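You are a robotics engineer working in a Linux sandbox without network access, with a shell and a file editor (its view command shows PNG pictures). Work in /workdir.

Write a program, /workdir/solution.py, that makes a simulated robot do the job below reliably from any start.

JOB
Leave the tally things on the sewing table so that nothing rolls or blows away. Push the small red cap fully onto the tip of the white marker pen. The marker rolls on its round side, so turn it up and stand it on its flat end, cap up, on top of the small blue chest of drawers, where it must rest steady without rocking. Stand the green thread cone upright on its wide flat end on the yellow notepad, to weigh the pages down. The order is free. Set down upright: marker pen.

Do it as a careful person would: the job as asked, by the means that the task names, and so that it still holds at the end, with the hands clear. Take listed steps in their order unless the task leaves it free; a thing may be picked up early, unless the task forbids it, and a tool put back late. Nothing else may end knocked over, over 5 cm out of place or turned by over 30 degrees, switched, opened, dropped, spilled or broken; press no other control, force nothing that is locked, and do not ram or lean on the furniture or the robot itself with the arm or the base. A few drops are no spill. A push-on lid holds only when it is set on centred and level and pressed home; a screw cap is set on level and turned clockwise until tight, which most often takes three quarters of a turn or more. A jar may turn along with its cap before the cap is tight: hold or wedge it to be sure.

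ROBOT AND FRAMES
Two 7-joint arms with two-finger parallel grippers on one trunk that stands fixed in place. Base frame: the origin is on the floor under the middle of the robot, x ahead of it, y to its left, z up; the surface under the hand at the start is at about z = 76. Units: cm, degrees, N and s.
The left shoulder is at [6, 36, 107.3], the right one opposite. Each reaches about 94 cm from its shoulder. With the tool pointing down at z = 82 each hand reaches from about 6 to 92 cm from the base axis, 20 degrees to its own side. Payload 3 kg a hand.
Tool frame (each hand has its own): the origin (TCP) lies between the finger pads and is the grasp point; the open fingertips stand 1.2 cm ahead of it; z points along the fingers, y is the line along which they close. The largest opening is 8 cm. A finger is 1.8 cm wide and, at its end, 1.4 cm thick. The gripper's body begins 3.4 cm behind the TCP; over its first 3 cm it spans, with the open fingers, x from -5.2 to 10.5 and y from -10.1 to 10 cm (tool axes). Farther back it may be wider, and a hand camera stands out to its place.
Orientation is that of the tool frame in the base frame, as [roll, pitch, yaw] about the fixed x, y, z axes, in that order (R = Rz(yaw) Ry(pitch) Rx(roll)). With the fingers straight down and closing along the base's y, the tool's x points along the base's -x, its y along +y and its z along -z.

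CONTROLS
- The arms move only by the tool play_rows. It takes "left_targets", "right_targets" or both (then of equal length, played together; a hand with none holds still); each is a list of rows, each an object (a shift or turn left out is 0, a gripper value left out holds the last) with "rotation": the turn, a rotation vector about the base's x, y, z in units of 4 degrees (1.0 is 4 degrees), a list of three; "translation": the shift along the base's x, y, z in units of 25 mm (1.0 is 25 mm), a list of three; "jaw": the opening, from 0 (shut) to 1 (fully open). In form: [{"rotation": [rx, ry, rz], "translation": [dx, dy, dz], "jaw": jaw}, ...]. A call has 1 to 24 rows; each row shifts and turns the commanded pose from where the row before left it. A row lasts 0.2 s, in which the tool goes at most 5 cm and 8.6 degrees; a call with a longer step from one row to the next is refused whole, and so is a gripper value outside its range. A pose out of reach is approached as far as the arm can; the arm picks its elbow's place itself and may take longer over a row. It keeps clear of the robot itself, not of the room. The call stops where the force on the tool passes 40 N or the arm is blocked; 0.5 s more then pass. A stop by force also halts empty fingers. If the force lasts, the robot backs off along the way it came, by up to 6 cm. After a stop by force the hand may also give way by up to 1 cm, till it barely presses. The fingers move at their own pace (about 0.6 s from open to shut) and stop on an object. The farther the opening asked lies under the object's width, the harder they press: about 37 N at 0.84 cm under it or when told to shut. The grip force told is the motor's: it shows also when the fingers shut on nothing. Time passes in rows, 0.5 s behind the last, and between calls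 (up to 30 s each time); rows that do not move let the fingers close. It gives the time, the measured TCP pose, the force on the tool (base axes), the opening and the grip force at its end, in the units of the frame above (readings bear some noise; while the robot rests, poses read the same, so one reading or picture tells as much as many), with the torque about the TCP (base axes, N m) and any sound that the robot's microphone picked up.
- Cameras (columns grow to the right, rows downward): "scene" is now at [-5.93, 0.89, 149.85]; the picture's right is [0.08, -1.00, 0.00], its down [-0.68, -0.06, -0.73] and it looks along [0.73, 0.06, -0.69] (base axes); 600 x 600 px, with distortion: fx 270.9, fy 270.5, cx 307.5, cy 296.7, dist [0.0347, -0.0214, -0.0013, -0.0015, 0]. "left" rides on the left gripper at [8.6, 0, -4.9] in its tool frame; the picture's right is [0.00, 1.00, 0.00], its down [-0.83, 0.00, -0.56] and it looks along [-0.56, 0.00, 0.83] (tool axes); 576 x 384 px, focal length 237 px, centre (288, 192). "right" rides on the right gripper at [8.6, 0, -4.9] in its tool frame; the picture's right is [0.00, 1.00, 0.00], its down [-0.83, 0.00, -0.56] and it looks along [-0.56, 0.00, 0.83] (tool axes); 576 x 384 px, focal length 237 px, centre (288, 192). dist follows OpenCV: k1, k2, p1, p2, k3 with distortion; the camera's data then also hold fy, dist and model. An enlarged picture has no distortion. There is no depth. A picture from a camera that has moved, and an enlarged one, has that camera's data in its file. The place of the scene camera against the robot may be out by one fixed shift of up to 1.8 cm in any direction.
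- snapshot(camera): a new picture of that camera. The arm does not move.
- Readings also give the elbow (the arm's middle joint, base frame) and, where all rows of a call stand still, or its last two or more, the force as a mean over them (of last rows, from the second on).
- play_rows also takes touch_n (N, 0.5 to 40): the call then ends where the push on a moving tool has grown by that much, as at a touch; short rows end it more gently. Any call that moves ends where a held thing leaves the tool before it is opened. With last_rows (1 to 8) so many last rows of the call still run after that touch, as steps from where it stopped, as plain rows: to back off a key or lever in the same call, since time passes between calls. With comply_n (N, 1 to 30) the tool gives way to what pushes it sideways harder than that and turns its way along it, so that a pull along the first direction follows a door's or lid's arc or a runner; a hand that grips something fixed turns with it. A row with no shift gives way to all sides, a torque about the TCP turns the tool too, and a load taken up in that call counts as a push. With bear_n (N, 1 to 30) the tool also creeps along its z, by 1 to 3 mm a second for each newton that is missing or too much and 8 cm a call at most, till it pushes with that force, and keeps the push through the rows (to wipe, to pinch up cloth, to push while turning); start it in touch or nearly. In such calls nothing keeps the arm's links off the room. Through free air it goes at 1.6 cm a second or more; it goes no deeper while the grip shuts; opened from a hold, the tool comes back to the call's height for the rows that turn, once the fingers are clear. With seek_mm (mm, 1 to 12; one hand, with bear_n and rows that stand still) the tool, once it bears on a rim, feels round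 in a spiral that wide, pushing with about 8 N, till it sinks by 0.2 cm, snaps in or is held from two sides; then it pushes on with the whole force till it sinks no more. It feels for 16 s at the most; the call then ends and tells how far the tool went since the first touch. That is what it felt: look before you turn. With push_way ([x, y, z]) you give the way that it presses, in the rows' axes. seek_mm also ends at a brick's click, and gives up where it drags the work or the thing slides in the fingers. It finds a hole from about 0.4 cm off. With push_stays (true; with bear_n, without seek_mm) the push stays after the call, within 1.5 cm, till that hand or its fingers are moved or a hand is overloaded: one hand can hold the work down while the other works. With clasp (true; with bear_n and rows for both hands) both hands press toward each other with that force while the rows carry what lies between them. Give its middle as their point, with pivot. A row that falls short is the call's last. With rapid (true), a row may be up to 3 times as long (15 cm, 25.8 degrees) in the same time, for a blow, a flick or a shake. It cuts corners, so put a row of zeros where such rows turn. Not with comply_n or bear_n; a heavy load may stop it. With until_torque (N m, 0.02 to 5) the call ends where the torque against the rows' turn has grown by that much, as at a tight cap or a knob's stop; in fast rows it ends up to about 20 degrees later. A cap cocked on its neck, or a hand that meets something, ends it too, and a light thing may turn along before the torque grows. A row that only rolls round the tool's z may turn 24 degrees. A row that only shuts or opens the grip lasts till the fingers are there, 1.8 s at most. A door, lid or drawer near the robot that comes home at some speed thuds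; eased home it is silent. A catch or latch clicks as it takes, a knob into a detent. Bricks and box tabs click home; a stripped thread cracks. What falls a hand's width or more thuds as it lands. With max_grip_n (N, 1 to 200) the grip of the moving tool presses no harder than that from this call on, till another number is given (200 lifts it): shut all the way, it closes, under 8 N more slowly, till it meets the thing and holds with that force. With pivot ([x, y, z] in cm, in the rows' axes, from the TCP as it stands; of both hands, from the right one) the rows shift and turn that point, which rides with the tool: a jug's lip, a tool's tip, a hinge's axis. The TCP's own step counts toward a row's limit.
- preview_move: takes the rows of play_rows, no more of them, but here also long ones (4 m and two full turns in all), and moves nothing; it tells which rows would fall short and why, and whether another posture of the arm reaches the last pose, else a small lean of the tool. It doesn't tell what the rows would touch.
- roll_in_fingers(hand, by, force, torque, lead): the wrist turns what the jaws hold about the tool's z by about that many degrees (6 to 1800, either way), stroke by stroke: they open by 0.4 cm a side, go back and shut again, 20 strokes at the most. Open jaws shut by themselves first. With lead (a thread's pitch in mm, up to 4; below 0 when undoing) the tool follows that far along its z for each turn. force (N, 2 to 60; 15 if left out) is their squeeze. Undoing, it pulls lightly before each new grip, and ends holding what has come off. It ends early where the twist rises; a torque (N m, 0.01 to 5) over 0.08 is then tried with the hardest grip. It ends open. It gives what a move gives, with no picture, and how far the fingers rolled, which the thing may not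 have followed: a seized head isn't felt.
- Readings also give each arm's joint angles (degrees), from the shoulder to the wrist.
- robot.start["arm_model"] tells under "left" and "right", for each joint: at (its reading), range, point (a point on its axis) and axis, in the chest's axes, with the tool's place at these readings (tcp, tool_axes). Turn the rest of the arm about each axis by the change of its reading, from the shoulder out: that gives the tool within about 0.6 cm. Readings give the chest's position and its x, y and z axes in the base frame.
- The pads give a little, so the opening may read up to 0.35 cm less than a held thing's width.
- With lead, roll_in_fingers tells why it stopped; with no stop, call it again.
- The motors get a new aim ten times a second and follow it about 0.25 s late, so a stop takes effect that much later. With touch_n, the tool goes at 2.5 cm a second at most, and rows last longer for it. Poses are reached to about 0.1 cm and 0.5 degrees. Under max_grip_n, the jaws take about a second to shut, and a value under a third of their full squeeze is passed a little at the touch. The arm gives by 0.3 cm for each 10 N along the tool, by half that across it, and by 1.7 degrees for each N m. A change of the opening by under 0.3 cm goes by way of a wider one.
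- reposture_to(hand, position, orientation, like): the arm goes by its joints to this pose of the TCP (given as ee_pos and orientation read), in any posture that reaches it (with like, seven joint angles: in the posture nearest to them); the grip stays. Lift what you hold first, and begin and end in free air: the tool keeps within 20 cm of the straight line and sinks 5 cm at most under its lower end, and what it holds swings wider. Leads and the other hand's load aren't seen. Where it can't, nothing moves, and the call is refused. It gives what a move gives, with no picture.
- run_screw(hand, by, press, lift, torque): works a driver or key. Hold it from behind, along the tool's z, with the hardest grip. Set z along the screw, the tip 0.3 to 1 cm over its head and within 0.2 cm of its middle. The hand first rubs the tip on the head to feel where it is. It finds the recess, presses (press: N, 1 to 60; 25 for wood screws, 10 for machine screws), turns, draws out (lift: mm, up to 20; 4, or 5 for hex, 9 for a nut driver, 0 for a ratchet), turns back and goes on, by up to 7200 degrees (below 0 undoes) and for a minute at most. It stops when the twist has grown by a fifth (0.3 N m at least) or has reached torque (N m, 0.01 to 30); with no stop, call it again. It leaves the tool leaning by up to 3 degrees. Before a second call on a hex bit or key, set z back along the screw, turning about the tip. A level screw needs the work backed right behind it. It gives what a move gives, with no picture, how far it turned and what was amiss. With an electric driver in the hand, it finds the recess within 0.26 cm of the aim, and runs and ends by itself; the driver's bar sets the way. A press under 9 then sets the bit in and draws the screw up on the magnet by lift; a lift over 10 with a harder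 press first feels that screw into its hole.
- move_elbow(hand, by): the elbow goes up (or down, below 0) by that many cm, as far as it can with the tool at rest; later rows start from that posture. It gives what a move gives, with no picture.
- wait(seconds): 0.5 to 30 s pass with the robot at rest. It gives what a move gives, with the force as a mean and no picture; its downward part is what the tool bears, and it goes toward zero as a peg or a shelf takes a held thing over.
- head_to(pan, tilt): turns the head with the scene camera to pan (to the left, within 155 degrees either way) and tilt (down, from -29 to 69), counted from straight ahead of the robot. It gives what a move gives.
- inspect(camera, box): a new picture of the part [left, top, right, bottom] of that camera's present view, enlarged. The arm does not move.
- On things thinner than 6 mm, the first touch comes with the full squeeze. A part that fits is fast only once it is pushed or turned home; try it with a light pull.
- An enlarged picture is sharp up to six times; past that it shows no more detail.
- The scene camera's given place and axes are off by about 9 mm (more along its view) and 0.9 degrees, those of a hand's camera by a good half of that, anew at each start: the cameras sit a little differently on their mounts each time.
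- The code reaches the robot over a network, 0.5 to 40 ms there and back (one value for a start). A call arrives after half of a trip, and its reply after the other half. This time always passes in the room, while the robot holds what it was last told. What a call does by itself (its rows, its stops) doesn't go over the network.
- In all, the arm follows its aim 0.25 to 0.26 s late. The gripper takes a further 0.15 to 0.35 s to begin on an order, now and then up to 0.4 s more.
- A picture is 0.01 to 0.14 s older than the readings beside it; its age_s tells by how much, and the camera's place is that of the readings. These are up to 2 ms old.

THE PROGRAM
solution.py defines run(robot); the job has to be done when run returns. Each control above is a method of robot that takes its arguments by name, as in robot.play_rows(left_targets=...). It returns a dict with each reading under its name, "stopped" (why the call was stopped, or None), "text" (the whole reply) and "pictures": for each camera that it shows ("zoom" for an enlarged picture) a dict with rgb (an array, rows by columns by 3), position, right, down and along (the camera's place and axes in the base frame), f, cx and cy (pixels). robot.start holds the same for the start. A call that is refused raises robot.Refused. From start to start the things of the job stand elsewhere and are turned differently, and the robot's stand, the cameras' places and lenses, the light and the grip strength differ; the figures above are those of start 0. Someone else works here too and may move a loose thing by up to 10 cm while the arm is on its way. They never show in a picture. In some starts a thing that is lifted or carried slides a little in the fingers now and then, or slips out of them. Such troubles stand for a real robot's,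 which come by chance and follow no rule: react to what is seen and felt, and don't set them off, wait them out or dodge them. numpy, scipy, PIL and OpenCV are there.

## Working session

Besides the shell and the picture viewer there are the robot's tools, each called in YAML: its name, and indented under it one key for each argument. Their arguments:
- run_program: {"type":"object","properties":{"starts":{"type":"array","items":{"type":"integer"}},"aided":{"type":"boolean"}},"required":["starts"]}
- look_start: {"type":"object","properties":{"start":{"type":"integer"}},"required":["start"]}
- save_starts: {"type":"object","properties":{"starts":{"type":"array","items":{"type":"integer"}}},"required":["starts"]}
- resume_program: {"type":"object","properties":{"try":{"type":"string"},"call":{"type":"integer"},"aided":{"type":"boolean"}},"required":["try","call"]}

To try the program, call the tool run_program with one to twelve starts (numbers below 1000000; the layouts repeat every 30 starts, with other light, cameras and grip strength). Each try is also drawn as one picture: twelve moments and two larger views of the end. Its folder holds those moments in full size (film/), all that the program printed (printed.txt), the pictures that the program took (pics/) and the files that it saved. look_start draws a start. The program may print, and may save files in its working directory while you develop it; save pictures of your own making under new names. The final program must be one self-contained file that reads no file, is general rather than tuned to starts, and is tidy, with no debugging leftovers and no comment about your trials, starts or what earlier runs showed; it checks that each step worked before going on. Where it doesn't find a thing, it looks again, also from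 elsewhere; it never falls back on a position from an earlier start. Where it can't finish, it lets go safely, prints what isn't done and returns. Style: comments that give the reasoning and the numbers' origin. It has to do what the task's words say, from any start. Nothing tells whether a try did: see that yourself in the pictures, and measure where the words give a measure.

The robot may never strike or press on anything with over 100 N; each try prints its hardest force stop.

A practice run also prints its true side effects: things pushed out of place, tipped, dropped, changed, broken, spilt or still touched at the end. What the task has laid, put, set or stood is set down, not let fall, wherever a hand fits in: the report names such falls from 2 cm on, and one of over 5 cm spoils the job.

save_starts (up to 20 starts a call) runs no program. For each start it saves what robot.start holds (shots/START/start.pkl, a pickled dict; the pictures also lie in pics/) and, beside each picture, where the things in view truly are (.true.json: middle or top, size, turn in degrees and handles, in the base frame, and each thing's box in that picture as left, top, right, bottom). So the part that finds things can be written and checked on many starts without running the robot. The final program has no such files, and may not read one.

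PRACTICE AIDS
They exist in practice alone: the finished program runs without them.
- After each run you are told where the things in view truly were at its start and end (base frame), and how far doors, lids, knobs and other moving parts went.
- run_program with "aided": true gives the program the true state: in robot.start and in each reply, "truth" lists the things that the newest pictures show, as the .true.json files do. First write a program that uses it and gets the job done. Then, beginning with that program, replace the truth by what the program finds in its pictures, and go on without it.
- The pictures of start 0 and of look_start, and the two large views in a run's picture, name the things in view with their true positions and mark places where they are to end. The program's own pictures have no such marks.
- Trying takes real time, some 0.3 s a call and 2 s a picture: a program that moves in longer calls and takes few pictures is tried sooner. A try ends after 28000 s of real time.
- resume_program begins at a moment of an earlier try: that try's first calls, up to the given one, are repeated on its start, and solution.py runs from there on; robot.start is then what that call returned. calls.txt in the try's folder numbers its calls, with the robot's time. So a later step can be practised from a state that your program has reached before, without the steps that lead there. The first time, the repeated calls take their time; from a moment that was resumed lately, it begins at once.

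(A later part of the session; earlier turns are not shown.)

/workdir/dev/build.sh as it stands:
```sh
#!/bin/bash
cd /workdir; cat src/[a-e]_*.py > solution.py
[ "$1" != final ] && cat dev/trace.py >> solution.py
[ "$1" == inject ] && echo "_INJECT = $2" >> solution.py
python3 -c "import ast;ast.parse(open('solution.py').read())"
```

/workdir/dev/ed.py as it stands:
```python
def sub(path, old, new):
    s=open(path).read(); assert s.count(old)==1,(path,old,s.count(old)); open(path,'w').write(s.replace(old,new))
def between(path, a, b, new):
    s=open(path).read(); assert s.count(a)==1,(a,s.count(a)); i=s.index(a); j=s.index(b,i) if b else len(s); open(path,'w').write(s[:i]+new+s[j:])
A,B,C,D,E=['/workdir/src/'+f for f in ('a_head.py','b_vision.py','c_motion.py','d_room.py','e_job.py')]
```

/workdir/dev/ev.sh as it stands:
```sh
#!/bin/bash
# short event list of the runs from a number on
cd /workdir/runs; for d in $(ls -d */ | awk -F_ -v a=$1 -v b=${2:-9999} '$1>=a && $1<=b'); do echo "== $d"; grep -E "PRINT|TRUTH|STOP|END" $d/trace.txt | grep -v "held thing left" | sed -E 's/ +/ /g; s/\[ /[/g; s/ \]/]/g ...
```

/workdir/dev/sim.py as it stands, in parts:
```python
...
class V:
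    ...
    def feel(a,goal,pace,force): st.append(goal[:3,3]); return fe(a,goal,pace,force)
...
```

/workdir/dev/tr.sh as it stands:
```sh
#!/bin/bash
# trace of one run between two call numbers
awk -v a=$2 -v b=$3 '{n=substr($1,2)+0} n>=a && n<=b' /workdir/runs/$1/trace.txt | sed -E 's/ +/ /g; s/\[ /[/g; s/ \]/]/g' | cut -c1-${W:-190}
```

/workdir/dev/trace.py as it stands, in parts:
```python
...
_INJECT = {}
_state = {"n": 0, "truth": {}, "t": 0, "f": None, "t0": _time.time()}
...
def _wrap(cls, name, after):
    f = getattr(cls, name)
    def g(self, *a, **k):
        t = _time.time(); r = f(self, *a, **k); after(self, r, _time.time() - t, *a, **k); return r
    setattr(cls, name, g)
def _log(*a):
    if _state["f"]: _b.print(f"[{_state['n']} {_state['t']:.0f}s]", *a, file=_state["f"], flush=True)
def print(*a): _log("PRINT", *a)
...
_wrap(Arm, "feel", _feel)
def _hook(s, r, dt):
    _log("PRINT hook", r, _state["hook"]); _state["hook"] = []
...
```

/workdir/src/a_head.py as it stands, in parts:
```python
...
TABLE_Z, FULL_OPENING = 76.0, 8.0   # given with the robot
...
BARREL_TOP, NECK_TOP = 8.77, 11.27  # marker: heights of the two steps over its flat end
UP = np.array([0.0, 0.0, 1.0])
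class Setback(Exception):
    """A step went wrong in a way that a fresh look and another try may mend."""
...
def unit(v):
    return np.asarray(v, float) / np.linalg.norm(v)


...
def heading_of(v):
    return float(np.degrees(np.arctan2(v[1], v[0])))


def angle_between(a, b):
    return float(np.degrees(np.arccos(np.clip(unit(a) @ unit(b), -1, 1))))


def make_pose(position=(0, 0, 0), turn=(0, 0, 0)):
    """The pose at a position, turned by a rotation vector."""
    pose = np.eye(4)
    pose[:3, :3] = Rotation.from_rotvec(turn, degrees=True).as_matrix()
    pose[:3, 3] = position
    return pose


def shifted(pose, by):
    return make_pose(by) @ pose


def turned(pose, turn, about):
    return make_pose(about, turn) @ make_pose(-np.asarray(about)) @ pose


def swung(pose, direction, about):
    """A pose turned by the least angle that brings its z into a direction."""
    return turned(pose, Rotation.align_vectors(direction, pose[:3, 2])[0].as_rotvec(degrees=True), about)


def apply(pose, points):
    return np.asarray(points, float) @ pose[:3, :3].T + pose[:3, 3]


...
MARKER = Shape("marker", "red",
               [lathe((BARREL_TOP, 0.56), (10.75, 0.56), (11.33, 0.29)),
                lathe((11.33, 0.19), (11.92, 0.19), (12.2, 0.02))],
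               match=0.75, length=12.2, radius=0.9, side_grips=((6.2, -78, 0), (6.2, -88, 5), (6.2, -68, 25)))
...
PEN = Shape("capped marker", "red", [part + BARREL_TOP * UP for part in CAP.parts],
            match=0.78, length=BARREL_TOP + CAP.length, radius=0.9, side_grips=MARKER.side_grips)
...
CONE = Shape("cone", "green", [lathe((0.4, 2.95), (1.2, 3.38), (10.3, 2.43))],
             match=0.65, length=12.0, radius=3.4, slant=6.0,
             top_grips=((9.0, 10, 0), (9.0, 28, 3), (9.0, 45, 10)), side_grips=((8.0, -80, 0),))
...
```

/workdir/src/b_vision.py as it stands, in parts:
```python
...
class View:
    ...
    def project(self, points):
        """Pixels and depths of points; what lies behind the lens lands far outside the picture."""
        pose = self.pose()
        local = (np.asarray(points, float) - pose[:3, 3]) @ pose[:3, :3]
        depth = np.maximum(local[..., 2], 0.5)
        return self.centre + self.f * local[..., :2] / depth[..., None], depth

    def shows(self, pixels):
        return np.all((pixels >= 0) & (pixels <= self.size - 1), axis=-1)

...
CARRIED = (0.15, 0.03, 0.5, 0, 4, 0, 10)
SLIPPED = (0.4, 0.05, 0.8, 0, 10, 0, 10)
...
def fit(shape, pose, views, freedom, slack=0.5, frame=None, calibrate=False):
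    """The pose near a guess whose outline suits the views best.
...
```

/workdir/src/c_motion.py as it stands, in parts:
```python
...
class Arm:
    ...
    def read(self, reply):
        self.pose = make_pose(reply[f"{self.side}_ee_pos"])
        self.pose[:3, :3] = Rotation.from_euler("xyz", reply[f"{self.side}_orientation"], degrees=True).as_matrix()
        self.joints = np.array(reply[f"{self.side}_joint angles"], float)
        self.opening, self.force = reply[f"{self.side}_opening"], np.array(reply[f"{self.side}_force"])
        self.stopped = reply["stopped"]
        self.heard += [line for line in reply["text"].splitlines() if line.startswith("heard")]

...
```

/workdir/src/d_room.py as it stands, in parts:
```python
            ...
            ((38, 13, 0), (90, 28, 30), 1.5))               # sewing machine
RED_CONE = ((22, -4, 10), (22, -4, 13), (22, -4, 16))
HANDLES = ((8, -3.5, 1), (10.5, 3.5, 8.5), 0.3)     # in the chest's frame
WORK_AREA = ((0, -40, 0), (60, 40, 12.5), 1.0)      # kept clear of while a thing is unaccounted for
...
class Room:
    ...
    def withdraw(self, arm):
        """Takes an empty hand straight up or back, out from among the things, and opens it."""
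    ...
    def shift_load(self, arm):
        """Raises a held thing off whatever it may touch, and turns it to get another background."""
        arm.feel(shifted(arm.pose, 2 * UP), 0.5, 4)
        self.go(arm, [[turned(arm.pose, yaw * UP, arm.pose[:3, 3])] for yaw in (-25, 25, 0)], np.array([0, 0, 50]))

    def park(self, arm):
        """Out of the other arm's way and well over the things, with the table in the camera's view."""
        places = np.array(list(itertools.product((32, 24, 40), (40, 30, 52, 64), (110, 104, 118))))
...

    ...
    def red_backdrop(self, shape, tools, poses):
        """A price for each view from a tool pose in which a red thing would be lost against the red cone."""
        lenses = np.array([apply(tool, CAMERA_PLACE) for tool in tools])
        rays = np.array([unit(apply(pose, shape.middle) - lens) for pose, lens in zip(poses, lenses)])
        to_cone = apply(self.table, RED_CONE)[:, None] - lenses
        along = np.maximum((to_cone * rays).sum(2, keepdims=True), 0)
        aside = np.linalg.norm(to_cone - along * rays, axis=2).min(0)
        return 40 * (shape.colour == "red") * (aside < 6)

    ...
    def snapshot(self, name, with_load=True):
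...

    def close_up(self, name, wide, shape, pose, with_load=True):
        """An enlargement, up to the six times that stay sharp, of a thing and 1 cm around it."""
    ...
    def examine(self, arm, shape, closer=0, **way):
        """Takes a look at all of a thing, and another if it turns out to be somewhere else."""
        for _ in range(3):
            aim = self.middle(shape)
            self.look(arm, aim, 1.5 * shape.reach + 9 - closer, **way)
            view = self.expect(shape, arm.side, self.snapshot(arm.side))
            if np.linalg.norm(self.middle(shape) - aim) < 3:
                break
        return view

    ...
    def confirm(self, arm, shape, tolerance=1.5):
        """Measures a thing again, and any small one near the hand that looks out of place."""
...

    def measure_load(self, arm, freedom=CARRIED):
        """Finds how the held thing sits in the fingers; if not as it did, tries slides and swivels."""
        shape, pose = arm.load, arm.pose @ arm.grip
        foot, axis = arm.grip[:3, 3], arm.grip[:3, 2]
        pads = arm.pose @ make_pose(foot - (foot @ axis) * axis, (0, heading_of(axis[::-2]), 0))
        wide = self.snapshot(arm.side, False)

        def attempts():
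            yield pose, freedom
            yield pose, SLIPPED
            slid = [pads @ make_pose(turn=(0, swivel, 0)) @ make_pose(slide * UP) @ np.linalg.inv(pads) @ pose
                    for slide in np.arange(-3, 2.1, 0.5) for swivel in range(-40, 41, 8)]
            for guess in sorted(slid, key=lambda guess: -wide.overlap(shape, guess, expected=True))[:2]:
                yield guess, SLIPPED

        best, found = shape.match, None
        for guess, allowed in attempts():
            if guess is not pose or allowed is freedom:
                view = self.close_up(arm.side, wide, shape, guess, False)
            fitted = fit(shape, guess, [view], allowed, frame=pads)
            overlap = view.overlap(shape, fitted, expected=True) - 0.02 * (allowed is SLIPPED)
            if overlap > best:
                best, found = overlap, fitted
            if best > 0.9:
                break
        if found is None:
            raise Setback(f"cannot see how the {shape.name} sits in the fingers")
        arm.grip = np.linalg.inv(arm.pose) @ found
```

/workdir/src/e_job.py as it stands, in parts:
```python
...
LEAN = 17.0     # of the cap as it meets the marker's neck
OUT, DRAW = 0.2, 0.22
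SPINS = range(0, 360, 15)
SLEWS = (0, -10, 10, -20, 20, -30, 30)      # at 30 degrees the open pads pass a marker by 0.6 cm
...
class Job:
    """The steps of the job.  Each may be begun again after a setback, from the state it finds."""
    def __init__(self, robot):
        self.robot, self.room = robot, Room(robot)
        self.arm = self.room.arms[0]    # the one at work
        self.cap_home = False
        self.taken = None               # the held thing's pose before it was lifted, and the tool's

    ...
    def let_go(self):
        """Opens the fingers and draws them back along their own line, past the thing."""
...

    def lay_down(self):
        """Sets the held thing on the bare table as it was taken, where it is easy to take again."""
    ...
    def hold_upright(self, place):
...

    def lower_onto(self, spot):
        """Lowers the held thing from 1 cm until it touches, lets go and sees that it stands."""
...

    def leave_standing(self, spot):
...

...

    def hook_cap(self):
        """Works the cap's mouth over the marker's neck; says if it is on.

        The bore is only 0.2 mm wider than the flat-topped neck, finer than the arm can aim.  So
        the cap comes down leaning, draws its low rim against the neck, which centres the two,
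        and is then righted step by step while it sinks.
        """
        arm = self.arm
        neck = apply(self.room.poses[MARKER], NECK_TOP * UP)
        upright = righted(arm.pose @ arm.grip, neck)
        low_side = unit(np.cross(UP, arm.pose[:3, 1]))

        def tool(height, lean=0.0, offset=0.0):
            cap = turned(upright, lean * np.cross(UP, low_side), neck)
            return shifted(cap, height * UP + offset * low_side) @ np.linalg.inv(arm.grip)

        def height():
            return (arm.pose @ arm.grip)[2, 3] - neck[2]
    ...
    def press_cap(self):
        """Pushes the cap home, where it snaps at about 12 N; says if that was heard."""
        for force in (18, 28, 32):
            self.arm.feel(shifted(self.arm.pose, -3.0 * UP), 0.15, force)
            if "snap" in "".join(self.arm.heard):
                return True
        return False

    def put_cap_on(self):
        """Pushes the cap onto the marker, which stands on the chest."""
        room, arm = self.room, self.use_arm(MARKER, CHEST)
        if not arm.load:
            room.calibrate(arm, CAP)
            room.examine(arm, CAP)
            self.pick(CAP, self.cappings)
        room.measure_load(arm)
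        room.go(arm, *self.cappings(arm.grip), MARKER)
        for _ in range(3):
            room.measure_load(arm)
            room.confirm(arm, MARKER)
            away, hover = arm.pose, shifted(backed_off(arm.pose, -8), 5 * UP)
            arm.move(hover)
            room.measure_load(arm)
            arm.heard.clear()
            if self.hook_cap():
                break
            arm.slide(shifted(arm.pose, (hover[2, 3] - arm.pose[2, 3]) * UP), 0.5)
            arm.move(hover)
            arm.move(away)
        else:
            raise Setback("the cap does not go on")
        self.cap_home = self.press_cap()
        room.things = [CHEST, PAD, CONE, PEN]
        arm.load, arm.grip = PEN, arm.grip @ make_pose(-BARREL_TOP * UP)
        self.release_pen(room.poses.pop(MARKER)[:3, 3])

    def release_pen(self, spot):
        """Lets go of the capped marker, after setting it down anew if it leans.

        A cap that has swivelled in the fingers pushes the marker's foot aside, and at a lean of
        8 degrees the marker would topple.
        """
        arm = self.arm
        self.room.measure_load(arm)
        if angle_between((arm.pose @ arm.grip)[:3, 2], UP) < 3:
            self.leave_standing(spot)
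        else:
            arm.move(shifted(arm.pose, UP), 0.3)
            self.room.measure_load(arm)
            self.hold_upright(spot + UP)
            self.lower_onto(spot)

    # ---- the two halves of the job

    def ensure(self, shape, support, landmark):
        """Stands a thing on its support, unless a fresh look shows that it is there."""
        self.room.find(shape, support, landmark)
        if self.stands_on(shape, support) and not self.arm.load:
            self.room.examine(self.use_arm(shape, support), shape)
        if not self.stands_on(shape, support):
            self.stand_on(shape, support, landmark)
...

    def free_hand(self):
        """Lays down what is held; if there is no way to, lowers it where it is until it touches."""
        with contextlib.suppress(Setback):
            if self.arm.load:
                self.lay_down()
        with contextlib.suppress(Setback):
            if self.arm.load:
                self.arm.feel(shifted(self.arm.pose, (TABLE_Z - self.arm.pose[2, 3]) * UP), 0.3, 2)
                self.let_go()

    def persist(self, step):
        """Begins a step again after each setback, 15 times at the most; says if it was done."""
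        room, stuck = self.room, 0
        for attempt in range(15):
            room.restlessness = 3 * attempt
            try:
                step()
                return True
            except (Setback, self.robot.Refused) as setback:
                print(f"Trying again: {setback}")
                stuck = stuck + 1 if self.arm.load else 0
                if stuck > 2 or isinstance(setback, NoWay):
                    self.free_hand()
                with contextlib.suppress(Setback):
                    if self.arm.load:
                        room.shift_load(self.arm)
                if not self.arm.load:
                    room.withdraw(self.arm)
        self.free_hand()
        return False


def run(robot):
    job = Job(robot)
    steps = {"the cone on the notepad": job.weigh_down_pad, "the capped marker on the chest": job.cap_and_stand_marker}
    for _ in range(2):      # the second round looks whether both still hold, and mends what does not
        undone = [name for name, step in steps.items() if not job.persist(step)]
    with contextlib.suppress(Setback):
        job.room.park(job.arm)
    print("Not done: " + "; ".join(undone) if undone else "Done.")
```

```bash
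cd /workdir && python3 - <<'EOF'
exec(open('dev/ed.py').read())
sub(D,'''RED_CONE = ((22, -4, 10), (22, -4, 13), (22, -4, 16))
''','''RED_FIXTURES = ((22, -4, 10), (22, -4, 13), (22, -4, 16), (58, -7, 2), (66, -7, 2))     # that cone, and the brush
''')
sub(D,'''        """A price for each view from a tool pose in which a red thing would be lost against the red cone."""''',
'''        """A price for each view from a tool pose in which a red thing would be lost against more red."""''')
sub(D,'''        to_cone = apply(self.table, RED_CONE)[:, None] - lenses
        along = np.maximum((to_cone * rays).sum(2, keepdims=True), 0)
        aside = np.linalg.norm(to_cone - along * rays, axis=2).min(0)
''','''        to_red = apply(self.table, RED_FIXTURES)[:, None] - lenses
        along = np.maximum((to_red * rays).sum(2, keepdims=True), 0)
        aside = np.linalg.norm(to_red - along * rays, axis=2).min(0)
''')
between(D,'    def measure_load(',None,'''    def measure_load(self, arm, freedom=CARRIED):
        """Finds how the held thing sits in the fingers; if not as it did, tries slides and swivels.

        A cap held from above is taken not to swivel: that would hardly change its outline, and
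        its weight gives it no cause to.
        """
        shape, pose = arm.load, arm.pose @ arm.grip
        foot, axis = arm.grip[:3, 3], arm.grip[:3, 2]
        pads = arm.pose @ make_pose(foot - (foot @ axis) * axis, (0, heading_of(axis[::-2]), 0))
        swivels = range(-40, 41, 8) if shape is CONE or axis[2] > -0.6 else (0,)
        wide = self.snapshot(arm.side, False)

        def attempts():
            yield pose, freedom
            yield pose, SLIPPED
            slid = [pads @ make_pose(turn=(0, swivel, 0)) @ make_pose(slide * UP) @ np.linalg.inv(pads) @ pose
                    for slide in np.arange(-3, 2.1, 0.5) for swivel in swivels]
            for guess in sorted(slid, key=lambda guess: -wide.overlap(shape, guess, expected=True))[:2]:
                yield guess, SLIPPED

        best, found = shape.match, None
        for guess, allowed in attempts():
            if guess is not pose or allowed is freedom:
                view = self.close_up(arm.side, wide, shape, guess, False)
            fitted = fit(shape, guess, [view], np.multiply(allowed, (1, 1, 1, 1, any(swivels), 1, 1)), frame=pads)
            overlap = view.overlap(shape, fitted, expected=True) - 0.02 * (allowed is SLIPPED)
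            if overlap > best:
                best, found = overlap, fitted
            if best > 0.9:
                break
        if found is None:
            raise Setback(f"cannot see how the {shape.name} sits in the fingers")
        arm.grip = np.linalg.inv(arm.pose) @ found

    def measure_lean(self, arm, spot):
        """Corrects the held pen's lean by where its foot is, if that shows.

        On a line along the chest's top, away from the camera, the foot is the steepest rise of
        brightness; where it is in view, that rise is 7 to 18 % in half a millimetre.
        """
        view = self.snapshot(arm.side)
        away = unit((spot - view.pose()[:3, 3]) * (1, 1, 0))
        line = spot + np.arange(-3.5, 2, 0.05)[:, None] * away
        pixels = view.project(line)[0]
        shown = view.shows(pixels)
        if shown.mean() > 0.6:
            rises = np.gradient(np.log(map_coordinates(view.rgb[..., 0], pixels[shown].T[::-1], order=1) + 5))
            if rises.max() > 0.05:
                foot = line[shown][rises.argmax()] + PEN.radius * away
                pose = arm.pose @ arm.grip
                cap = apply(pose, PEN.middle)
                arm.grip = np.linalg.inv(arm.pose) @ swung(pose, cap - foot, cap)
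''')
sub(E,'''OUT, DRAW = 0.2, 0.22
''','''OUT, DRAW = 0.4, 0.35   # its shifts to the low side and back: the aim's error, 0.3 cm, and a little more
''')
sub(E,'''        neck = apply(self.room.poses[MARKER], NECK_TOP * UP)
        upright =''','''        neck = apply(self.room.poses[MARKER], NECK_TOP * UP) + (*self.room.random.uniform(-scatter, scatter, 2), 0)
        upright =''')
sub(E,'def hook_cap(self):','def hook_cap(self, scatter):')
sub(E,'''        and is then righted step by step while it sinks.
''','''        and is then righted step by step while it sinks.  The aim is scattered by up to some cm,
        so that a miss is not repeated.
''')
sub(E,'''        for _ in range(3):
            room.measure_load(arm)
            room.confirm(arm, MARKER)''','''        for scatter in (0, 0.15, 0.3):
            room.measure_load(arm)
            room.confirm(arm, MARKER)''')
sub(E,'if self.hook_cap():','if self.hook_cap(scatter):')
sub(E,'''            self.arm.feel(shifted(self.arm.pose, -3.0 * UP), 0.15, force)
            if "snap"''','''            if not self.arm.feel(shifted(self.arm.pose, -3.0 * UP), 0.15, force):
                raise Setback("the marker gave way under the cap")
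            if "snap"''')
between(E,'    def release_pen(','    # ---- the two halves','''    def release_pen(self, spot):
        """Lets go of the capped marker, after setting it down anew if it leans.

        A cap that swivels in the fingers pushes the marker's foot aside, and at a lean of
        8 degrees the marker would topple.
        """
        room, arm = self.room, self.arm
        room.measure_load(arm)
        room.measure_lean(arm, spot)
        pose = arm.pose @ arm.grip
        spot[:2] = pose[:2, 3]
        if angle_between(pose[:3, 2], UP) < 3:
            self.leave_standing(spot)
        else:
            self.hold_upright(spot + 0.5 * UP)
            self.lower_onto(spot)

''')
EOF
sed -i 's/^def _hook(s, r, dt):/def _hook(s, r, dt, *a):/' dev/trace.py
cat >> dev/trace.py <<'EOF'
_wrap(Room, "measure_lean", lambda s, r, dt, arm, spot: _log("PRINT lean", round(angle_between((arm.pose @ arm.grip)[:3, 2], UP), 1), "foot", (arm.pose @ arm.grip)[:3, 3] - spot))
EOF
cat dev/sim.py
```

```text
"""Kinematic harness: no pictures, perception = truth."""
import sys,json,pickle,time,os
exec(''.join(open(f'src/{f}').read() for f in sorted(os.listdir('src')) if f.endswith('.py')))
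np.set_printoptions(precision=1,suppress=True,linewidth=200)
def truth(s):
    th={}
    for c in ['scene','left','right']:
        for t in json.load(open(f'shots/{s}/pics/000_{c}.true.json'))['things']: th[t['name']]=t
    return th
def true_poses(n):
    th=truth(n); P={}
    for sh,nm in {CHEST:'small parts chest',PAD:'tally pad',CONE:'green thread cone',CAP:'marker cap'}.items():
        t=th[nm]; P[sh]=make_pose((*t['centre'][:2],76),(t['yaw']+90*(sh is CAP))*UP)
    t=th['marker pen']; P[MARKER]=lying(MARKER,t['centre'],t['yaw']+90)
    return P
def lying(sh,c,h,floor=76):
    p=sh.resting(floor,h,True); return shifted(p,(np.array([c[0],c[1],0])-apply(p,sh.length/2*UP))*(1,1,0))
class Rob:
    class Refused(Exception): pass
    def __init__(s,n): s.start=pickle.load(open(f'shots/{n}/start.pkl','rb'))
    def wait(s,**k): pass
    def head_to(s,**k): pass
class V:
    def overlap(s,*a,**k): return 1
    def share_seen(s,*a): return 1
S={'log':[],'carry':{}, 'room':None}
def slide(s,goal,pace,touch_n=None):
    sh,tu=(d[0] for d in differences(s.pose[None],goal[None])); n=int(max(np.linalg.norm(sh)/(0.2 if pace<0.4 else 1.5),np.linalg.norm(tu)/0.06))+1; st=s.pose
    s.stopped=None
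    for k in range(1,n+1):
        aim=st.copy(); aim[:3,3]+=sh*k/n; aim[:3,:3]=Rotation.from_rotvec(tu*k/n).as_matrix()@st[:3,:3]
        j,ok=s.solve(s.joints[None],aim[None],3); s.joints=j[0]; s.pose=s.links(j)[0,7]
        if s.load:
            p=s.pose@s.grip; m=apply(p,s.load.length/2*UP); S['carry'].setdefault(s.load.name,[]).append(apply(np.linalg.inv(S['room'].table),m))
            fl=S['room'].floor_under(s.load,p) or 0
            if touch_n==2 and m[2]-(s.load.length/2 if stands(p) else s.load.radius*.8)<fl: s.stopped='touch'; return True
    return False
Arm.slide=slide
def set_opening(s,o):
    s.opening=o if o or not S['target'] else (5.1 if S['target'] is CONE else 1.8)
Arm.set_opening=set_opening
Room.snapshot=lambda s,*a:V()
def sight(s,shape,*a):
    s.drawer_sides=(0,)
    if shape in S['P']: s.poses[shape]=S['P'].pop(shape)
    return V() if shape in s.poses else None
Room.sight=sight
Room.measure_load=lambda s,*a:None
def calibrate(s,arm,shape):
    if s.cameras[arm.side].landmark is None:
        for closer,swing,tilt in ((-3,-40,15),(0,0,45),(-3,40,15),(4,0,0)): s.examine(arm,shape,closer,swing=swing,tilt=tilt)
    s.cameras[arm.side].landmark=shape
Room.calibrate=calibrate
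_take=Job.take
def take(s,shape,*a):
    S['target']=shape; _take(s,shape,*a); S['log'].append(f"{shape.name[:4]}@{180-angle_between(s.arm.grip[:3,2],UP):.0f}")
Job.take=take
_nudge=Job.nudge
def nudge(s,shape):
    fe=Arm.feel; st=[]
    def feel(a,goal,pace,force): st.append(goal[:3,3]); return fe(a,goal,pace,force)
    Arm.feel=feel; S['target']=None
    try: _nudge(s,shape)
    finally: Arm.feel=fe
    d=st[1]-st[0]; d-=unit(d); s.room.poses[shape]=shifted(s.room.poses[shape],d); S['log'].append(f'nudge{np.linalg.norm(d):.0f}')
Job.nudge=nudge
def hook(s):
    s.arm.slide(righted(s.arm.pose@s.arm.grip,apply(s.room.poses[MARKER],BARREL_TOP*UP))@np.linalg.inv(s.arm.grip),1); return True
Job.hook_cap=hook; Job.press_cap=lambda s:True
_ft=find_table
def new_job(n):
    global find_table
    f=f'/tmp/table{n}.npy'
    find_table=(lambda *a:np.load(f)) if os.path.exists(f) else _ft
    job=Job(Rob(n)); np.save(f,job.room.table); S.update(P=true_poses(n),log=[],carry={},room=job.room); return job
def print(*a,**k):
    import builtins
    if a and str(a[0]).startswith('Trying'): S['log'].append(a[0][14:])
    else: builtins.print(*a,**k,flush=True)
def stats():
    out=[]
    for k,p in S['carry'].items():
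        p=np.array(p); out.append(f"{k[:4]} len {np.linalg.norm(np.diff(p,axis=0),axis=1).sum():.0f} top {p[:,2].max():.0f} edge {np.minimum(p[:,0],40-abs(p[:,1])).min():.0f}")
    return ' | '.join(out)
if __name__=='__main__':
    for n in map(int,sys.argv[1:]):
        t=time.time(); job=new_job(n); ok=[job.persist(s) for s in (job.weigh_down_pad,job.cap_and_stand_marker)]
        print(n,ok,S['log'][:7],stats(),f'{time.time()-t:.0f}s')
```

```bash
cd /workdir && python3 - <<'EOF'
exec(open('dev/ed.py').read())
between(D,'    def measure_lean(',None,'''    def measure_lean(self, arm, spot):
        """Corrects the held pen's lean by where its foot is, if the camera sees past the cap.

        On a line along the chest's top, away from the camera, the white foot is the steepest rise
        of brightness: 7 to 18 % in half a millimetre, where shade makes 3 % at the most.
        """
        view = self.snapshot(arm.side)
        away = (spot - view.pose()[:3, 3]) * (1, 1, 0)
        line = spot + np.arange(-3.5, 2, 0.05)[:, None] * unit(away)
        light = map_coordinates(view.rgb[..., 0], view.project(line)[0].T[::-1], order=1, mode="nearest")
        rises = np.gradient(np.log(light + 5))
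        if np.linalg.norm(away) > 5 and rises.max() > 0.05:
            pose, foot = arm.pose @ arm.grip, line[rises.argmax()] + PEN.radius * unit(away)
            cap = apply(pose, PEN.middle)
            arm.grip = np.linalg.inv(arm.pose) @ swung(pose, cap - foot, cap)
''')
between(E,'    def free_hand(',None,'''    def free_hand(self):
        """Lays down what is held; if there is no way to, lowers it where it is until it touches."""
        with contextlib.suppress(*self.troubles):
            if self.arm.load:
                self.lay_down()
        with contextlib.suppress(*self.troubles):
            if self.arm.load:
                self.arm.feel(shifted(self.arm.pose, (TABLE_Z - self.arm.pose[2, 3]) * UP), 0.3, 2)
                self.let_go()

    def persist(self, step):
        """Begins a step again after each setback, 15 times at the most; says if it was done.

        A held thing is kept for two more tries, and then laid down to be taken anew.
        """
        room, stuck = self.room, 0
        for attempt in range(15):
            room.restlessness = 3 * attempt
            try:
                step()
                return True
            except self.troubles as trouble:
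                print(f"Trying again: {trouble}")
                stuck = stuck + 1 if self.arm.load else 0
                if stuck > 2 or isinstance(trouble, NoWay):
                    self.free_hand()
                with contextlib.suppress(*self.troubles):
                    if self.arm.load:
                        room.shift_load(self.arm)
                    else:
                        room.withdraw(self.arm)
        self.free_hand()
        return False


def run(robot):
    job = Job(robot)
    steps = {"the cone on the notepad": job.weigh_down_pad, "the capped marker on the chest": job.cap_and_stand_marker}
    for _ in range(2):      # the second round looks whether both still hold, and mends what does not
        undone = [name for name, step in steps.items() if not job.persist(step)]
    if not job.cap_home:
        undone.append("the cap pushed home until it snaps")
    with contextlib.suppress(*job.troubles):
        job.room.park(job.arm)
    print("Not done: " + "; ".join(undone) if undone else "Done.")
''')
sub(E,'''        self.cap_home = False
''','''        self.troubles = (Setback, robot.Refused)
        self.cap_home = False
''')
sub(C,'''        self.opening, self.force = reply[f"{self.side}_opening"], np.array(reply[f"{self.side}_force"])
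        self.stopped = reply["stopped"]
''','''        self.opening, self.stopped = reply[f"{self.side}_opening"], reply["stopped"]
''')
EOF
cat >> dev/trace.py <<'EOF'
_wrap(Arm, "read", lambda s, r, dt, reply: setattr(s, "force", np.array(reply[f"{s.side}_force"])))
EOF
sed -i 's/^def hook(s):/def hook(s,*a):/; s/^Room.measure_load=lambda s,\*a:None/Room.measure_load=Room.measure_lean=lambda s,*a:None/' dev/sim.py
(OMP_NUM_THREADS=1 python3 dev/sim.py $(seq 0 14) > /tmp/s1.txt 2>&1 & OMP_NUM_THREADS=1 python3 dev/sim.py $(seq 15 29) > /tmp/s2.txt 2>&1; wait); cat /tmp/s1.txt /tmp/s2.txt | cut -c1-200
```

```text
0 [True, True] ['cone@10', 'mark@78', 'cap@20'] cone len 27 top 10 edge 3 | mark len 39 top 23 edge 8 | cap len 44 top 31 edge 7 15s
1 [True, True] ['cone@10', 'mark@78', 'cap@20'] cone len 32 top 10 edge 3 | mark len 40 top 22 edge 9 | cap len 43 top 31 edge 5 15s
2 [True, True] ['cone@28', 'mark@78', 'cap@20'] cone len 38 top 10 edge 5 | mark len 43 top 21 edge 9 | cap len 42 top 31 edge 6 11s
3 [True, True] ['cone@10', 'mark@78', 'cap@20'] cone len 26 top 10 edge 8 | mark len 41 top 23 edge 9 | cap len 42 top 31 edge 7 13s
4 [True, True] ['cone@10', 'mark@78', 'cap@20'] cone len 28 top 10 edge 4 | mark len 37 top 22 edge 9 | cap len 45 top 31 edge 5 14s
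5 [True, True] ['cone@10', 'mark@88', 'cap@32'] cone len 33 top 10 edge 8 | mark len 36 top 23 edge 9 | cap len 38 top 30 edge 7 12s
6 [True, True] ['cone@10', 'mark@78', 'cap@20'] cone len 29 top 10 edge 6 | mark len 42 top 21 edge 9 | cap len 42 top 31 edge 6 13s
7 [True, True] ['cone@10', 'mark@78', 'cap@20'] cone len 31 top 10 edge 3 | mark len 41 top 23 edge 9 | cap len 45 top 31 edge 6 17s
8 [True, True] ['cone@10', 'mark@78', 'cap@20'] cone len 25 top 10 edge 6 | mark len 38 top 22 edge 9 | cap len 42 top 31 edge 6 12s
9 [True, True] ['cone@10', 'mark@78', 'cap@20'] cone len 26 top 10 edge 7 | mark len 38 top 23 edge 9 | cap len 43 top 31 edge 6 14s
10 [True, True] ['cone@28', 'mark@78', 'cap@20'] cone len 36 top 10 edge 4 | mark len 38 top 21 edge 9 | cap len 43 top 31 edge 6 12s
11 [True, True] ['cone@10', 'mark@78', 'cap@20'] cone len 39 top 10 edge 4 | mark len 40 top 21 edge 9 | cap len 40 top 31 edge 7 15s
12 [True, True] ['cone@10', 'mark@78', 'cap@20'] cone len 24 top 10 edge 7 | mark len 34 top 22 edge 10 | cap len 46 top 31 edge 7 14s
13 [True, True] ['cone@10', 'mark@78', 'cap@20'] cone len 31 top 10 edge 4 | mark len 42 top 21 edge 9 | cap len 42 top 31 edge 6 13s
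14 [True, True] ['cone@28', 'mark@78', 'cap@32'] cone len 32 top 10 edge 5 | mark len 35 top 21 edge 9 | cap len 44 top 30 edge 6 13s
15 [True, True] ['cone@10', 'mark@78', 'cap@20'] cone len 25 top 10 edge 5 | mark len 36 top 22 edge 10 | cap len 45 top 31 edge 6 15s
16 [True, True] ['cone@10', 'mark@78', 'cap@20'] cone len 27 top 10 edge 7 | mark len 36 top 22 edge 9 | cap len 45 top 31 edge 7 12s
17 [True, True] ['cone@28', 'mark@78', 'cap@20'] cone len 28 top 10 edge 8 | mark len 39 top 22 edge 9 | cap len 42 top 31 edge 7 11s
18 [True, True] ['cone@10', 'mark@78', 'cap@20'] cone len 26 top 10 edge 7 | mark len 37 top 22 edge 9 | cap len 45 top 31 edge 5 14s
19 [True, True] ['cone@10', 'mark@78', 'cap@20'] cone len 31 top 11 edge 5 | mark len 41 top 21 edge 10 | cap len 39 top 31 edge 7 14s
20 [True, True] ['cone@28', 'mark@78', 'cap@20'] cone len 42 top 10 edge 5 | mark len 44 top 21 edge 9 | cap len 43 top 31 edge 6 15s
21 [True, True] ['cone@10', 'mark@78', 'cap@20'] cone len 29 top 10 edge 6 | mark len 36 top 21 edge 9 | cap len 42 top 31 edge 6 12s
22 [True, True] ['cone@45', 'mark@78', 'cap@20'] cone len 44 top 10 edge 5 | mark len 39 top 23 edge 8 | cap len 39 top 31 edge 6 15s
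23 [True, True] ['cone@10', 'mark@78', 'cap@20'] cone len 27 top 10 edge 7 | mark len 36 top 21 edge 9 | cap len 42 top 31 edge 6 12s
24 [True, True] ['cone@10', 'mark@78', 'cap@20'] cone len 28 top 10 edge 5 | mark len 34 top 22 edge 9 | cap len 44 top 31 edge 6 14s
25 [True, True] ['cone@10', 'mark@78', 'cap@20'] cone len 26 top 10 edge 6 | mark len 37 top 21 edge 9 | cap len 43 top 31 edge 6 14s
26 [True, True] ['cone@10', 'mark@78', 'cap@20'] cone len 30 top 10 edge 5 | mark len 38 top 21 edge 10 | cap len 43 top 31 edge 6 10s
27 [True, True] ['cone@10', 'mark@78', 'cap@20'] cone len 25 top 11 edge 11 | mark len 37 top 21 edge 10 | cap len 42 top 31 edge 6 15s
28 [True, True] ['cone@10', 'mark@78', 'cap@20'] cone len 24 top 10 edge 3 | mark len 41 top 23 edge 9 | cap len 42 top 31 edge 6 16s
29 [True, True] ['cone@10', 'mark@78', 'cap@20'] cone len 38 top 10 edge 6 | mark len 37 top 21 edge 10 | cap len 42 top 31 edge 7 11s
```

```bash
cd /workdir && cat >> dev/trace.py <<'EOF'
def _tilt(s, r, dt, shape, onward):
    if shape is CAP and _INJECT.get("tilt"):
        a = _INJECT["tilt"] * _state["rng"].choice((-1, 1)); _log("PRINT injected tilt", a)
        s.arm.grip = turned(s.arm.grip, (0, a, 0), apply(s.arm.grip, UP))
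_wrap(Job, "pick", _tilt)
EOF
dev/build.sh inject '{"tilt":8}'
```

```text
(no output)
```

run_program:
  starts: [47,50,53,54]
  aided: true

```text
start 47: the simulator could not run this start; take another

start 50: the simulator could not run this start; take another

start 53: the simulator could not run this start; take another

start 54: the simulator could not run this start; take another
```

```bash
cd /workdir; ls -la solution.py; tail -3 solution.py; ls runs | tail -6; df -h /workdir /tmp | cat; free -m; ps aux --sort=-%cpu | head -5 | cut -c1-150; python3 -c "
import importlib.util
s=importlib.util.spec_from_file_location('s','solution.py'); m=importlib.util.module_from_spec(s); s.loader.exec_module(m); print('imports')"
```

```text
-rw-r--r-- 1 agent agent 85327 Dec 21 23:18 solution.py
        s.arm.grip = turned(s.arm.grip, (0, a, 0), apply(s.arm.grip, UP))
_wrap(Job, "pick", _tilt)
_INJECT = {"tilt":8}
024_start47
025_start47
026_start47
026_start50
026_start53
026_start54
Filesystem      Size  Used Avail Use% Mounted on
/dev/vda        252G  3.2G   78G   4% /
/dev/vda        252G  3.2G   78G   4% /
               total        used        free      shared  buff/cache   available
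Mem:            3987         261        3822          13          55        3725
Swap:              0           0           0
USER       PID %CPU %MEM    VSZ   RSS TTY      STAT START   TIME COMMAND
root         1  0.2  0.2  62756 11796 ?        S<Ll 17:30   0:47 /process_api --firecracker-init --addr 0.0.0.0:2024 --max-ws-buffer-size 32768 --bloc
root        41  0.0  0.0      0     0 ?        SN   17:30   0:10 [khugepaged]
root      6025  0.0  0.0      0     0 ?        I    23:00   0:00 [kworker/1:2-virtio_vsock]
imports
```

```bash
cd /workdir && ls -la runs/026_start47 runs/026_start54; for d in runs/026_*; do echo $d; tail -n 2 $d/*.txt 2>/dev/null | cut -c1-200; done
```

```text
runs/026_start47:
total 120
drwxr-xr-x  4 agent agent  4096 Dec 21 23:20 .
drwxr-xr-x 63 agent agent  4096 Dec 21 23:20 ..
drwxr-xr-x  2 agent agent 12288 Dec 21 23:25 .link
drwxr-xr-x  2 agent agent  4096 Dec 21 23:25 pics
-rw-r--r--  1 agent agent     0 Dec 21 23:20 printed.txt
-rw-r--r--  1 agent agent 85327 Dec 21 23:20 solution.py
-rw-r--r--  1 agent agent 10960 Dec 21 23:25 trace.txt

runs/026_start54:
total 128
drwxr-xr-x  4 agent agent  4096 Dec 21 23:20 .
drwxr-xr-x 63 agent agent  4096 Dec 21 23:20 ..
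drwxr-xr-x  2 agent agent 12288 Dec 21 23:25 .link
drwxr-xr-x  2 agent agent 12288 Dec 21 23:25 pics
-rw-r--r--  1 agent agent     0 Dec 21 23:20 printed.txt
-rw-r--r--  1 agent agent 85327 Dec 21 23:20 solution.py
-rw-r--r--  1 agent agent 10694 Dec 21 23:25 trace.txt
runs/026_start47
==> runs/026_start47/printed.txt <==

==> runs/026_start47/trace.txt <==
[154 198s] load cap [0.95 0.15 3.5 ] z[-0.2  -0.   -0.98] h-93 tilt 0.2 open 2.11 iou 0.94 | err [ 0.06  0.14 -0.02] true tilt 8 yaw 147.0
[156 198s] sight marker left [75.32 11.58 88.2 ] z[0. 0. 1.] h-59 iou 0.96 seen 0.97 | err [ 0.02 -0.02  0.  ] true tilt 0 yaw 35.0
runs/026_start50
==> runs/026_start50/printed.txt <==

==> runs/026_start50/trace.txt <==
[143 194s] feel 4 True [ 79.11  14.32 101.84] goal [79.19 14.28 99.91] F [ 0.7 -0.5 -0.1] [  8.  36.  11.  78.  -4.  55. -14.]
[143 194s] PRINT hook True [0.27, 0.12, 0.26, 0.19, 0.12, -0.11]
runs/026_start53
==> runs/026_start53/printed.txt <==

==> runs/026_start53/trace.txt <==
[157 201s] go right [ 32.26 -39.62 109.93] z[ 0.19 -0.01 -0.98] h180 [ 11. -68. -16. 166. -17.  71.   7.] 1.9s
[158 205s] go left [ 77.94   9.31 111.93] z[ 0.24 -0.08 -0.97] h160 [ 31.  33. -16.  70.  10.  64.  -4.] 2.1s
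runs/026_start54
==> runs/026_start54/printed.txt <==

==> runs/026_start54/trace.txt <==
[159 196s] PRINT take cap left grip 32 open 1.69
[161 196s] load cap [1.89 0.04 2.96] z[-0.53  0.   -0.85] h-146 tilt 0.2 open 1.69 iou 0.94 | err [-0.07  0.31  0.08] true tilt 0 yaw -180.0
```

```bash
cd /workdir && dev/ev.sh 26; dev/tr.sh 026_start54 60 170 | cut -c1-150
```

```text
== 026_start47/
[36 37s] take cone right grip 28 open 5.07
[76 88s] TRUTH moved marker pen [61.9, 30.9, 76.9] [56.6, 25.3, 76.9] 124 -48 90 play_rows
[79 92s] ! the fingers missed the marker
[88 108s] ! the marker is not where it was
[111 135s] take marker left grip 78 open 1.65
[145 180s] take cap left grip 20 open 2.11
[148 183s] injected tilt -8
== 026_start50/
[39 42s] take cone right grip 28 open 5.17
[81 101s] take marker left grip 78 open 1.66
[115 150s] take cap left grip 20 open 2.1
[118 152s] injected tilt -8
[143 194s] hook True [0.27, 0.12, 0.26, 0.19, 0.12, -0.11]
== 026_start53/
[34 38s] take cone right grip 10 open 5.31
[80 92s] take marker left grip 78 open 1.63
[114 134s] take cap left grip 20 open 2.09
[117 137s] injected tilt 8
[142 180s] hook True [0.21, -0.13, -0.1, -0.17, -0.32, -0.46]
[146 183s] lean 8.4 foot [0.76 -1.33 0.11]
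[147 184s] TRUTH moved marker cap [80.4, 9.8, 99.3] [81.1, 8.3, 99.8] 116 116 0 play_rows
== 026_start54/
[35 37s] take cone right grip 10 open 5.21
[75 89s] TRUTH moved marker pen [61.9, 30.9, 76.9] [57.7, 25.9, 76.9] 124 -48 90 play_rows
[77 93s] take marker left grip 78 open 1.71
[81 93s] ! cannot see how the marker sits in the fingers
[87 100s] ! cannot see how the marker sits in the fingers
[93 105s] ! cannot see how the marker sits in the fingers
[124 147s] take marker left grip 79 open 1.67
[159 196s] take cap left grip 32 open 1.69
[60 72s] sight cap left [58.3 19.92 76.] z[0. 0. 1.] h-79 iou 0.94 seen 0.97 | err [0.3 0.12 0.08] true tilt 0 yaw 180.0
[61 74s] go left [58.35 19.9 87.19] z[-0. 0. -1.] h163 [37. 19. -19. 128. 10. 35. -7.] 1.5s
[63 74s] sight cap left [58.2 19.73 76.] z[0. 0. 1.] h-104 iou 0.89 seen 0.97 | err [0.2 -0.07 0.08] true tilt 0 yaw 180.0
[63 74s] mount [0.27 -0.38 0.62 0.01 0.01 -0.05]
[64 78s] go left [69.14 26.41 109.01] z[0.25 -0.04 -0.97] h171 [32. 8. -24. 110. 5. 47. -3.] 2.1s
[66 78s] sight chest left [80.97 24.58 76.] z[0. 0. 1.] h153 iou 0.95 seen 1.01 | err [-0.33 0.18 0.] true tilt 0 yaw 153.0
[68 84s] go left [60.82 29.74 85.46] z[0.17 0.12 -0.98] h-146 [38. 22. -29. 133. 6. 20. 41.] 2.5s
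[70 84s] sight marker left [66.81 34.36 76.9] z[-0.83 -0.56 0.] h-146 iou 0.98 seen 0.99 | err [-0.14 0.03 0.] true tilt 90 yaw 124.0
[73 86s] sight marker left [66.79 34.36 76.9] z[-0.83 -0.56 0.] h-146 iou 0.98 seen 0.99 | err [-0.15 0.03 0.] true tilt 90 yaw 124.0
[75 89s] TRUTH moved marker pen [61.9, 30.9, 76.9] [57.7, 25.9, 76.9] 124.0 -48.0 90 play_rows
[75 89s] feel 4 False [61.53 30.64 78.73] goal [61.46 30.73 78.72] F [0.4 0. 0.4] [30. 32. -21. 130. 11. 12. 36.]
[76 91s] feel 4 False [61.67 30.83 77.52] goal [61.67 30.87 77.55] F [-0.1 -0.2 -0.2] [29. 34. -20. 129. 11. 11. 36.]
[77 93s] PRINT take marker left grip 78 open 1.71
[81 93s] PRINT Trying again: cannot see how the marker sits in the fingers
[82 98s] feel 4 False [61.67 30.84 79.51] goal [61.68 30.87 79.53] F [-0.6 0.5 -1.1] [30. 31. -21. 130. 11. 13. 36.]
[83 100s] go left [61.72 30.82 79.54] z[0.2 0.03 -0.98] h-170 [16. 29. -9. 132. 6. 9. 12.] 2.5s
[87 100s] PRINT Trying again: cannot see how the marker sits in the fingers
[88 103s] feel 4 False [61.7 30.84 81.49] goal [61.72 30.82 81.54] F [0.8 -0.3 0.8] [17. 26. -10. 132. 6. 11. 12.]
[89 105s] go left [61.71 30.86 81.48] z[0.2 -0.06 -0.98] h164 [1. 25. 4. 132. 4. 11. -14.] 1.9s
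[93 105s] PRINT Trying again: cannot see how the marker sits in the fingers
[94 108s] go left [60.42 30.48 80.51] z[0.18 -0.09 -0.98] h154 [-4. 26. 9. 134. 2. 10. -24.] 2.0s
[95 112s] feel 2 True [60.33 30.5 77.5] goal [60.41 30.53 77.13] F [-0.4 -0.8 0.2] [-4. 30. 9. 133. 2. 6. -24.]
[99 116s] sight marker left None
[100 121s] feel 8 False [58.93 31.18 93.03] goal [58.92 31.26 93.] F [-0.2 -0.4 0.4] [-9. 6. 14. 138. 7. 25. -27.]
[104 122s] sight marker left None
[106 122s] sight marker right None
[107 126s] go left [58.97 22.07 112.05] z[0. 0. -1.] h-173 [-3. -2. 18. 114. 0. 68. 21.] 2.8s
[109 126s] sight marker left [60.23 30.64 76.9] z[-0.98 0.21 0.] h168 iou 0.95 seen 1.00 | err [0.07 0.02 0.] true tilt 90 yaw -102.0
[110 130s] go right [31.89 -40.02 109.98] z[0.18 -0. -0.98] h-180 [9. -68. -16. 166. -16. 71. 5.] 2.3s
[110 130s] mount [0.27 -0.38 0.62 0.01 0.01 -0.05]
[111 131s] go left [68.48 26.43 109.1] z[0.25 -0.04 -0.97] h171 [-6. 7. 15. 112. -2. 47. 1.] 1.5s
[113 131s] sight chest left [80.94 24.58 76.] z[0. 0. 1.] h153 iou 0.96 seen 1.01 | err [-0.36 0.18 0.] true tilt 0 yaw 153.0
[115 138s] go left [52.41 32.18 85.41] z[0.21 -0.05 -0.98] h168 [-8. 9. 12. 152. -0. 7. -8.] 4.0s
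[117 138s] sight marker left [60.05 30.71 76.9] z[-0.98 0.21 0.] h168 iou 0.97 seen 0.99 | err [-0.12 0.09 0.] true tilt 90 yaw -102.0
[120 140s] sight marker left [60.03 30.7 76.9] z[-0.98 0.21 0.] h168 iou 0.97 seen 0.99 | err [-0.13 0.09 0.] true tilt 90 yaw -102.0
[122 144s] feel 4 False [53.69 32.17 78.72] goal [53.73 32.06 78.72] F [-0.7 0.1 -0.4] [-2. 23. 5. 147. -4. -1. -5.]
[123 145s] feel 4 False [54.02 32.03 77.44] goal [53.97 32.01 77.55] F [-0.1 0. -0.7] [-0. 25. 4. 145. -4. -2. -5.]
[124 147s] PRINT take marker left grip 79 open 1.67
[126 147s] load marker [-5.87 0.15 1.73] z[0.98 -0. -0.2] h15 tilt 90.0 open 1.67 iou 0.97 | err [-0.16 0.15 0.06] true tilt 90 yaw -102.0
[129 149s] load marker [-5.83 0.12 1.84] z[0.98 0. -0.21] h14 tilt 89.5 open 1.67 iou 0.94 | err [-0.17 0.13 -0.01] true tilt 90 yaw -102.0
[132 170s] go left [78.56 26.41 97.21] z[0.31 -0.93 -0.21] h-71 [-31. 44. 33. 93. 71. 59. 52.] 29.5s
[133 170s] sight chest left [81.36 24.55 76.] z[0. 0. 1.] h153 iou 0.95 seen 0.23 | err [0.06 0.15 0.] true tilt 0 yaw 153.0
[135 170s] load marker [-5.83 0.08 1.74] z[0.98 -0. -0.2] h11 tilt 0.5 open 1.63 iou 0.96 | err [-0.05 0.09 0.24] true tilt 1 yaw 73.0
[138 171s] load marker [-5.8 0.06 1.73] z[0.98 -0. -0.2] h10 tilt 0.2 open 1.63 iou 0.96 | err [-0.04 0.05 0.23] true tilt 0 yaw 73.0
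[140 175s] feel 2 True [78.61 26.24 94.5] goal [78.6 26.22 92.99] F [-0.2 0.3 0.2] [-30. 47. 32. 92. 71. 58. 50.]
[144 178s] sight marker left [78.8 25.55 88.2] z[-0. -0. 1.] h-66 iou 0.66 seen 0.99 | err [0. -0.15 0.] true tilt 0 yaw 73.0
[145 180s] go right [31.96 -40.03 109.98] z[0.18 -0. -0.98] h-180 [9. -68. -16. 166. -16. 71. 5.] 0.5s
[145 180s] mount [0.27 -0.38 0.62 0.01 0.01 -0.05]
[146 184s] go left [54.73 21.2 90.64] z[0.24 -0.08 -0.97] h163 [-10. 6. 25. 145. -8. 15. 6.] 2.0s
[148 184s] sight cap left [57.98 20.04 76.] z[0. 0. 1.] h-90 iou 0.98 seen 0.95 | err [-0.02 0.24 0.08] true tilt 0 yaw 180.0
[149 187s] go left [55.89 23.62 86.36] z[0.27 -0.46 -0.85] h120 [-56. 32. 63. 146. 6. 1. -67.] 1.4s
[151 187s] sight cap left [57.98 20.11 76.] z[0. 0. 1.] h-88 iou 0.98 seen 0.87 | err [-0.02 0.31 0.08] true tilt 0 yaw 180.0
[154 188s] sight cap left [57.99 20.07 76.] z[0. 0. 1.] h-88 iou 0.98 seen 0.87 | err [-0.01 0.27 0.08] true tilt 0 yaw 180.0
[156 192s] feel 4 False [57.77 20.66 80.53] goal [57.67 20.62 80.52] F [0. 0.4 0.6] [-38. 40. 48. 140. 5. -6. -67.]
[157 194s] feel 4 False [57.91 20.07 79.52] goal [57.99 20.07 79.5] F [-0.1 -0.1 0.5] [-36. 42. 46. 139. 5. -7. -67.]
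[159 196s] PRINT take cap left grip 32 open 1.69
[161 196s] load cap [1.89 0.04 2.96] z[-0.53 0. -0.85] h-146 tilt 0.2 open 1.69 iou 0.94 | err [-0.07 0.31 0.08] true tilt 0 yaw -180.0
```

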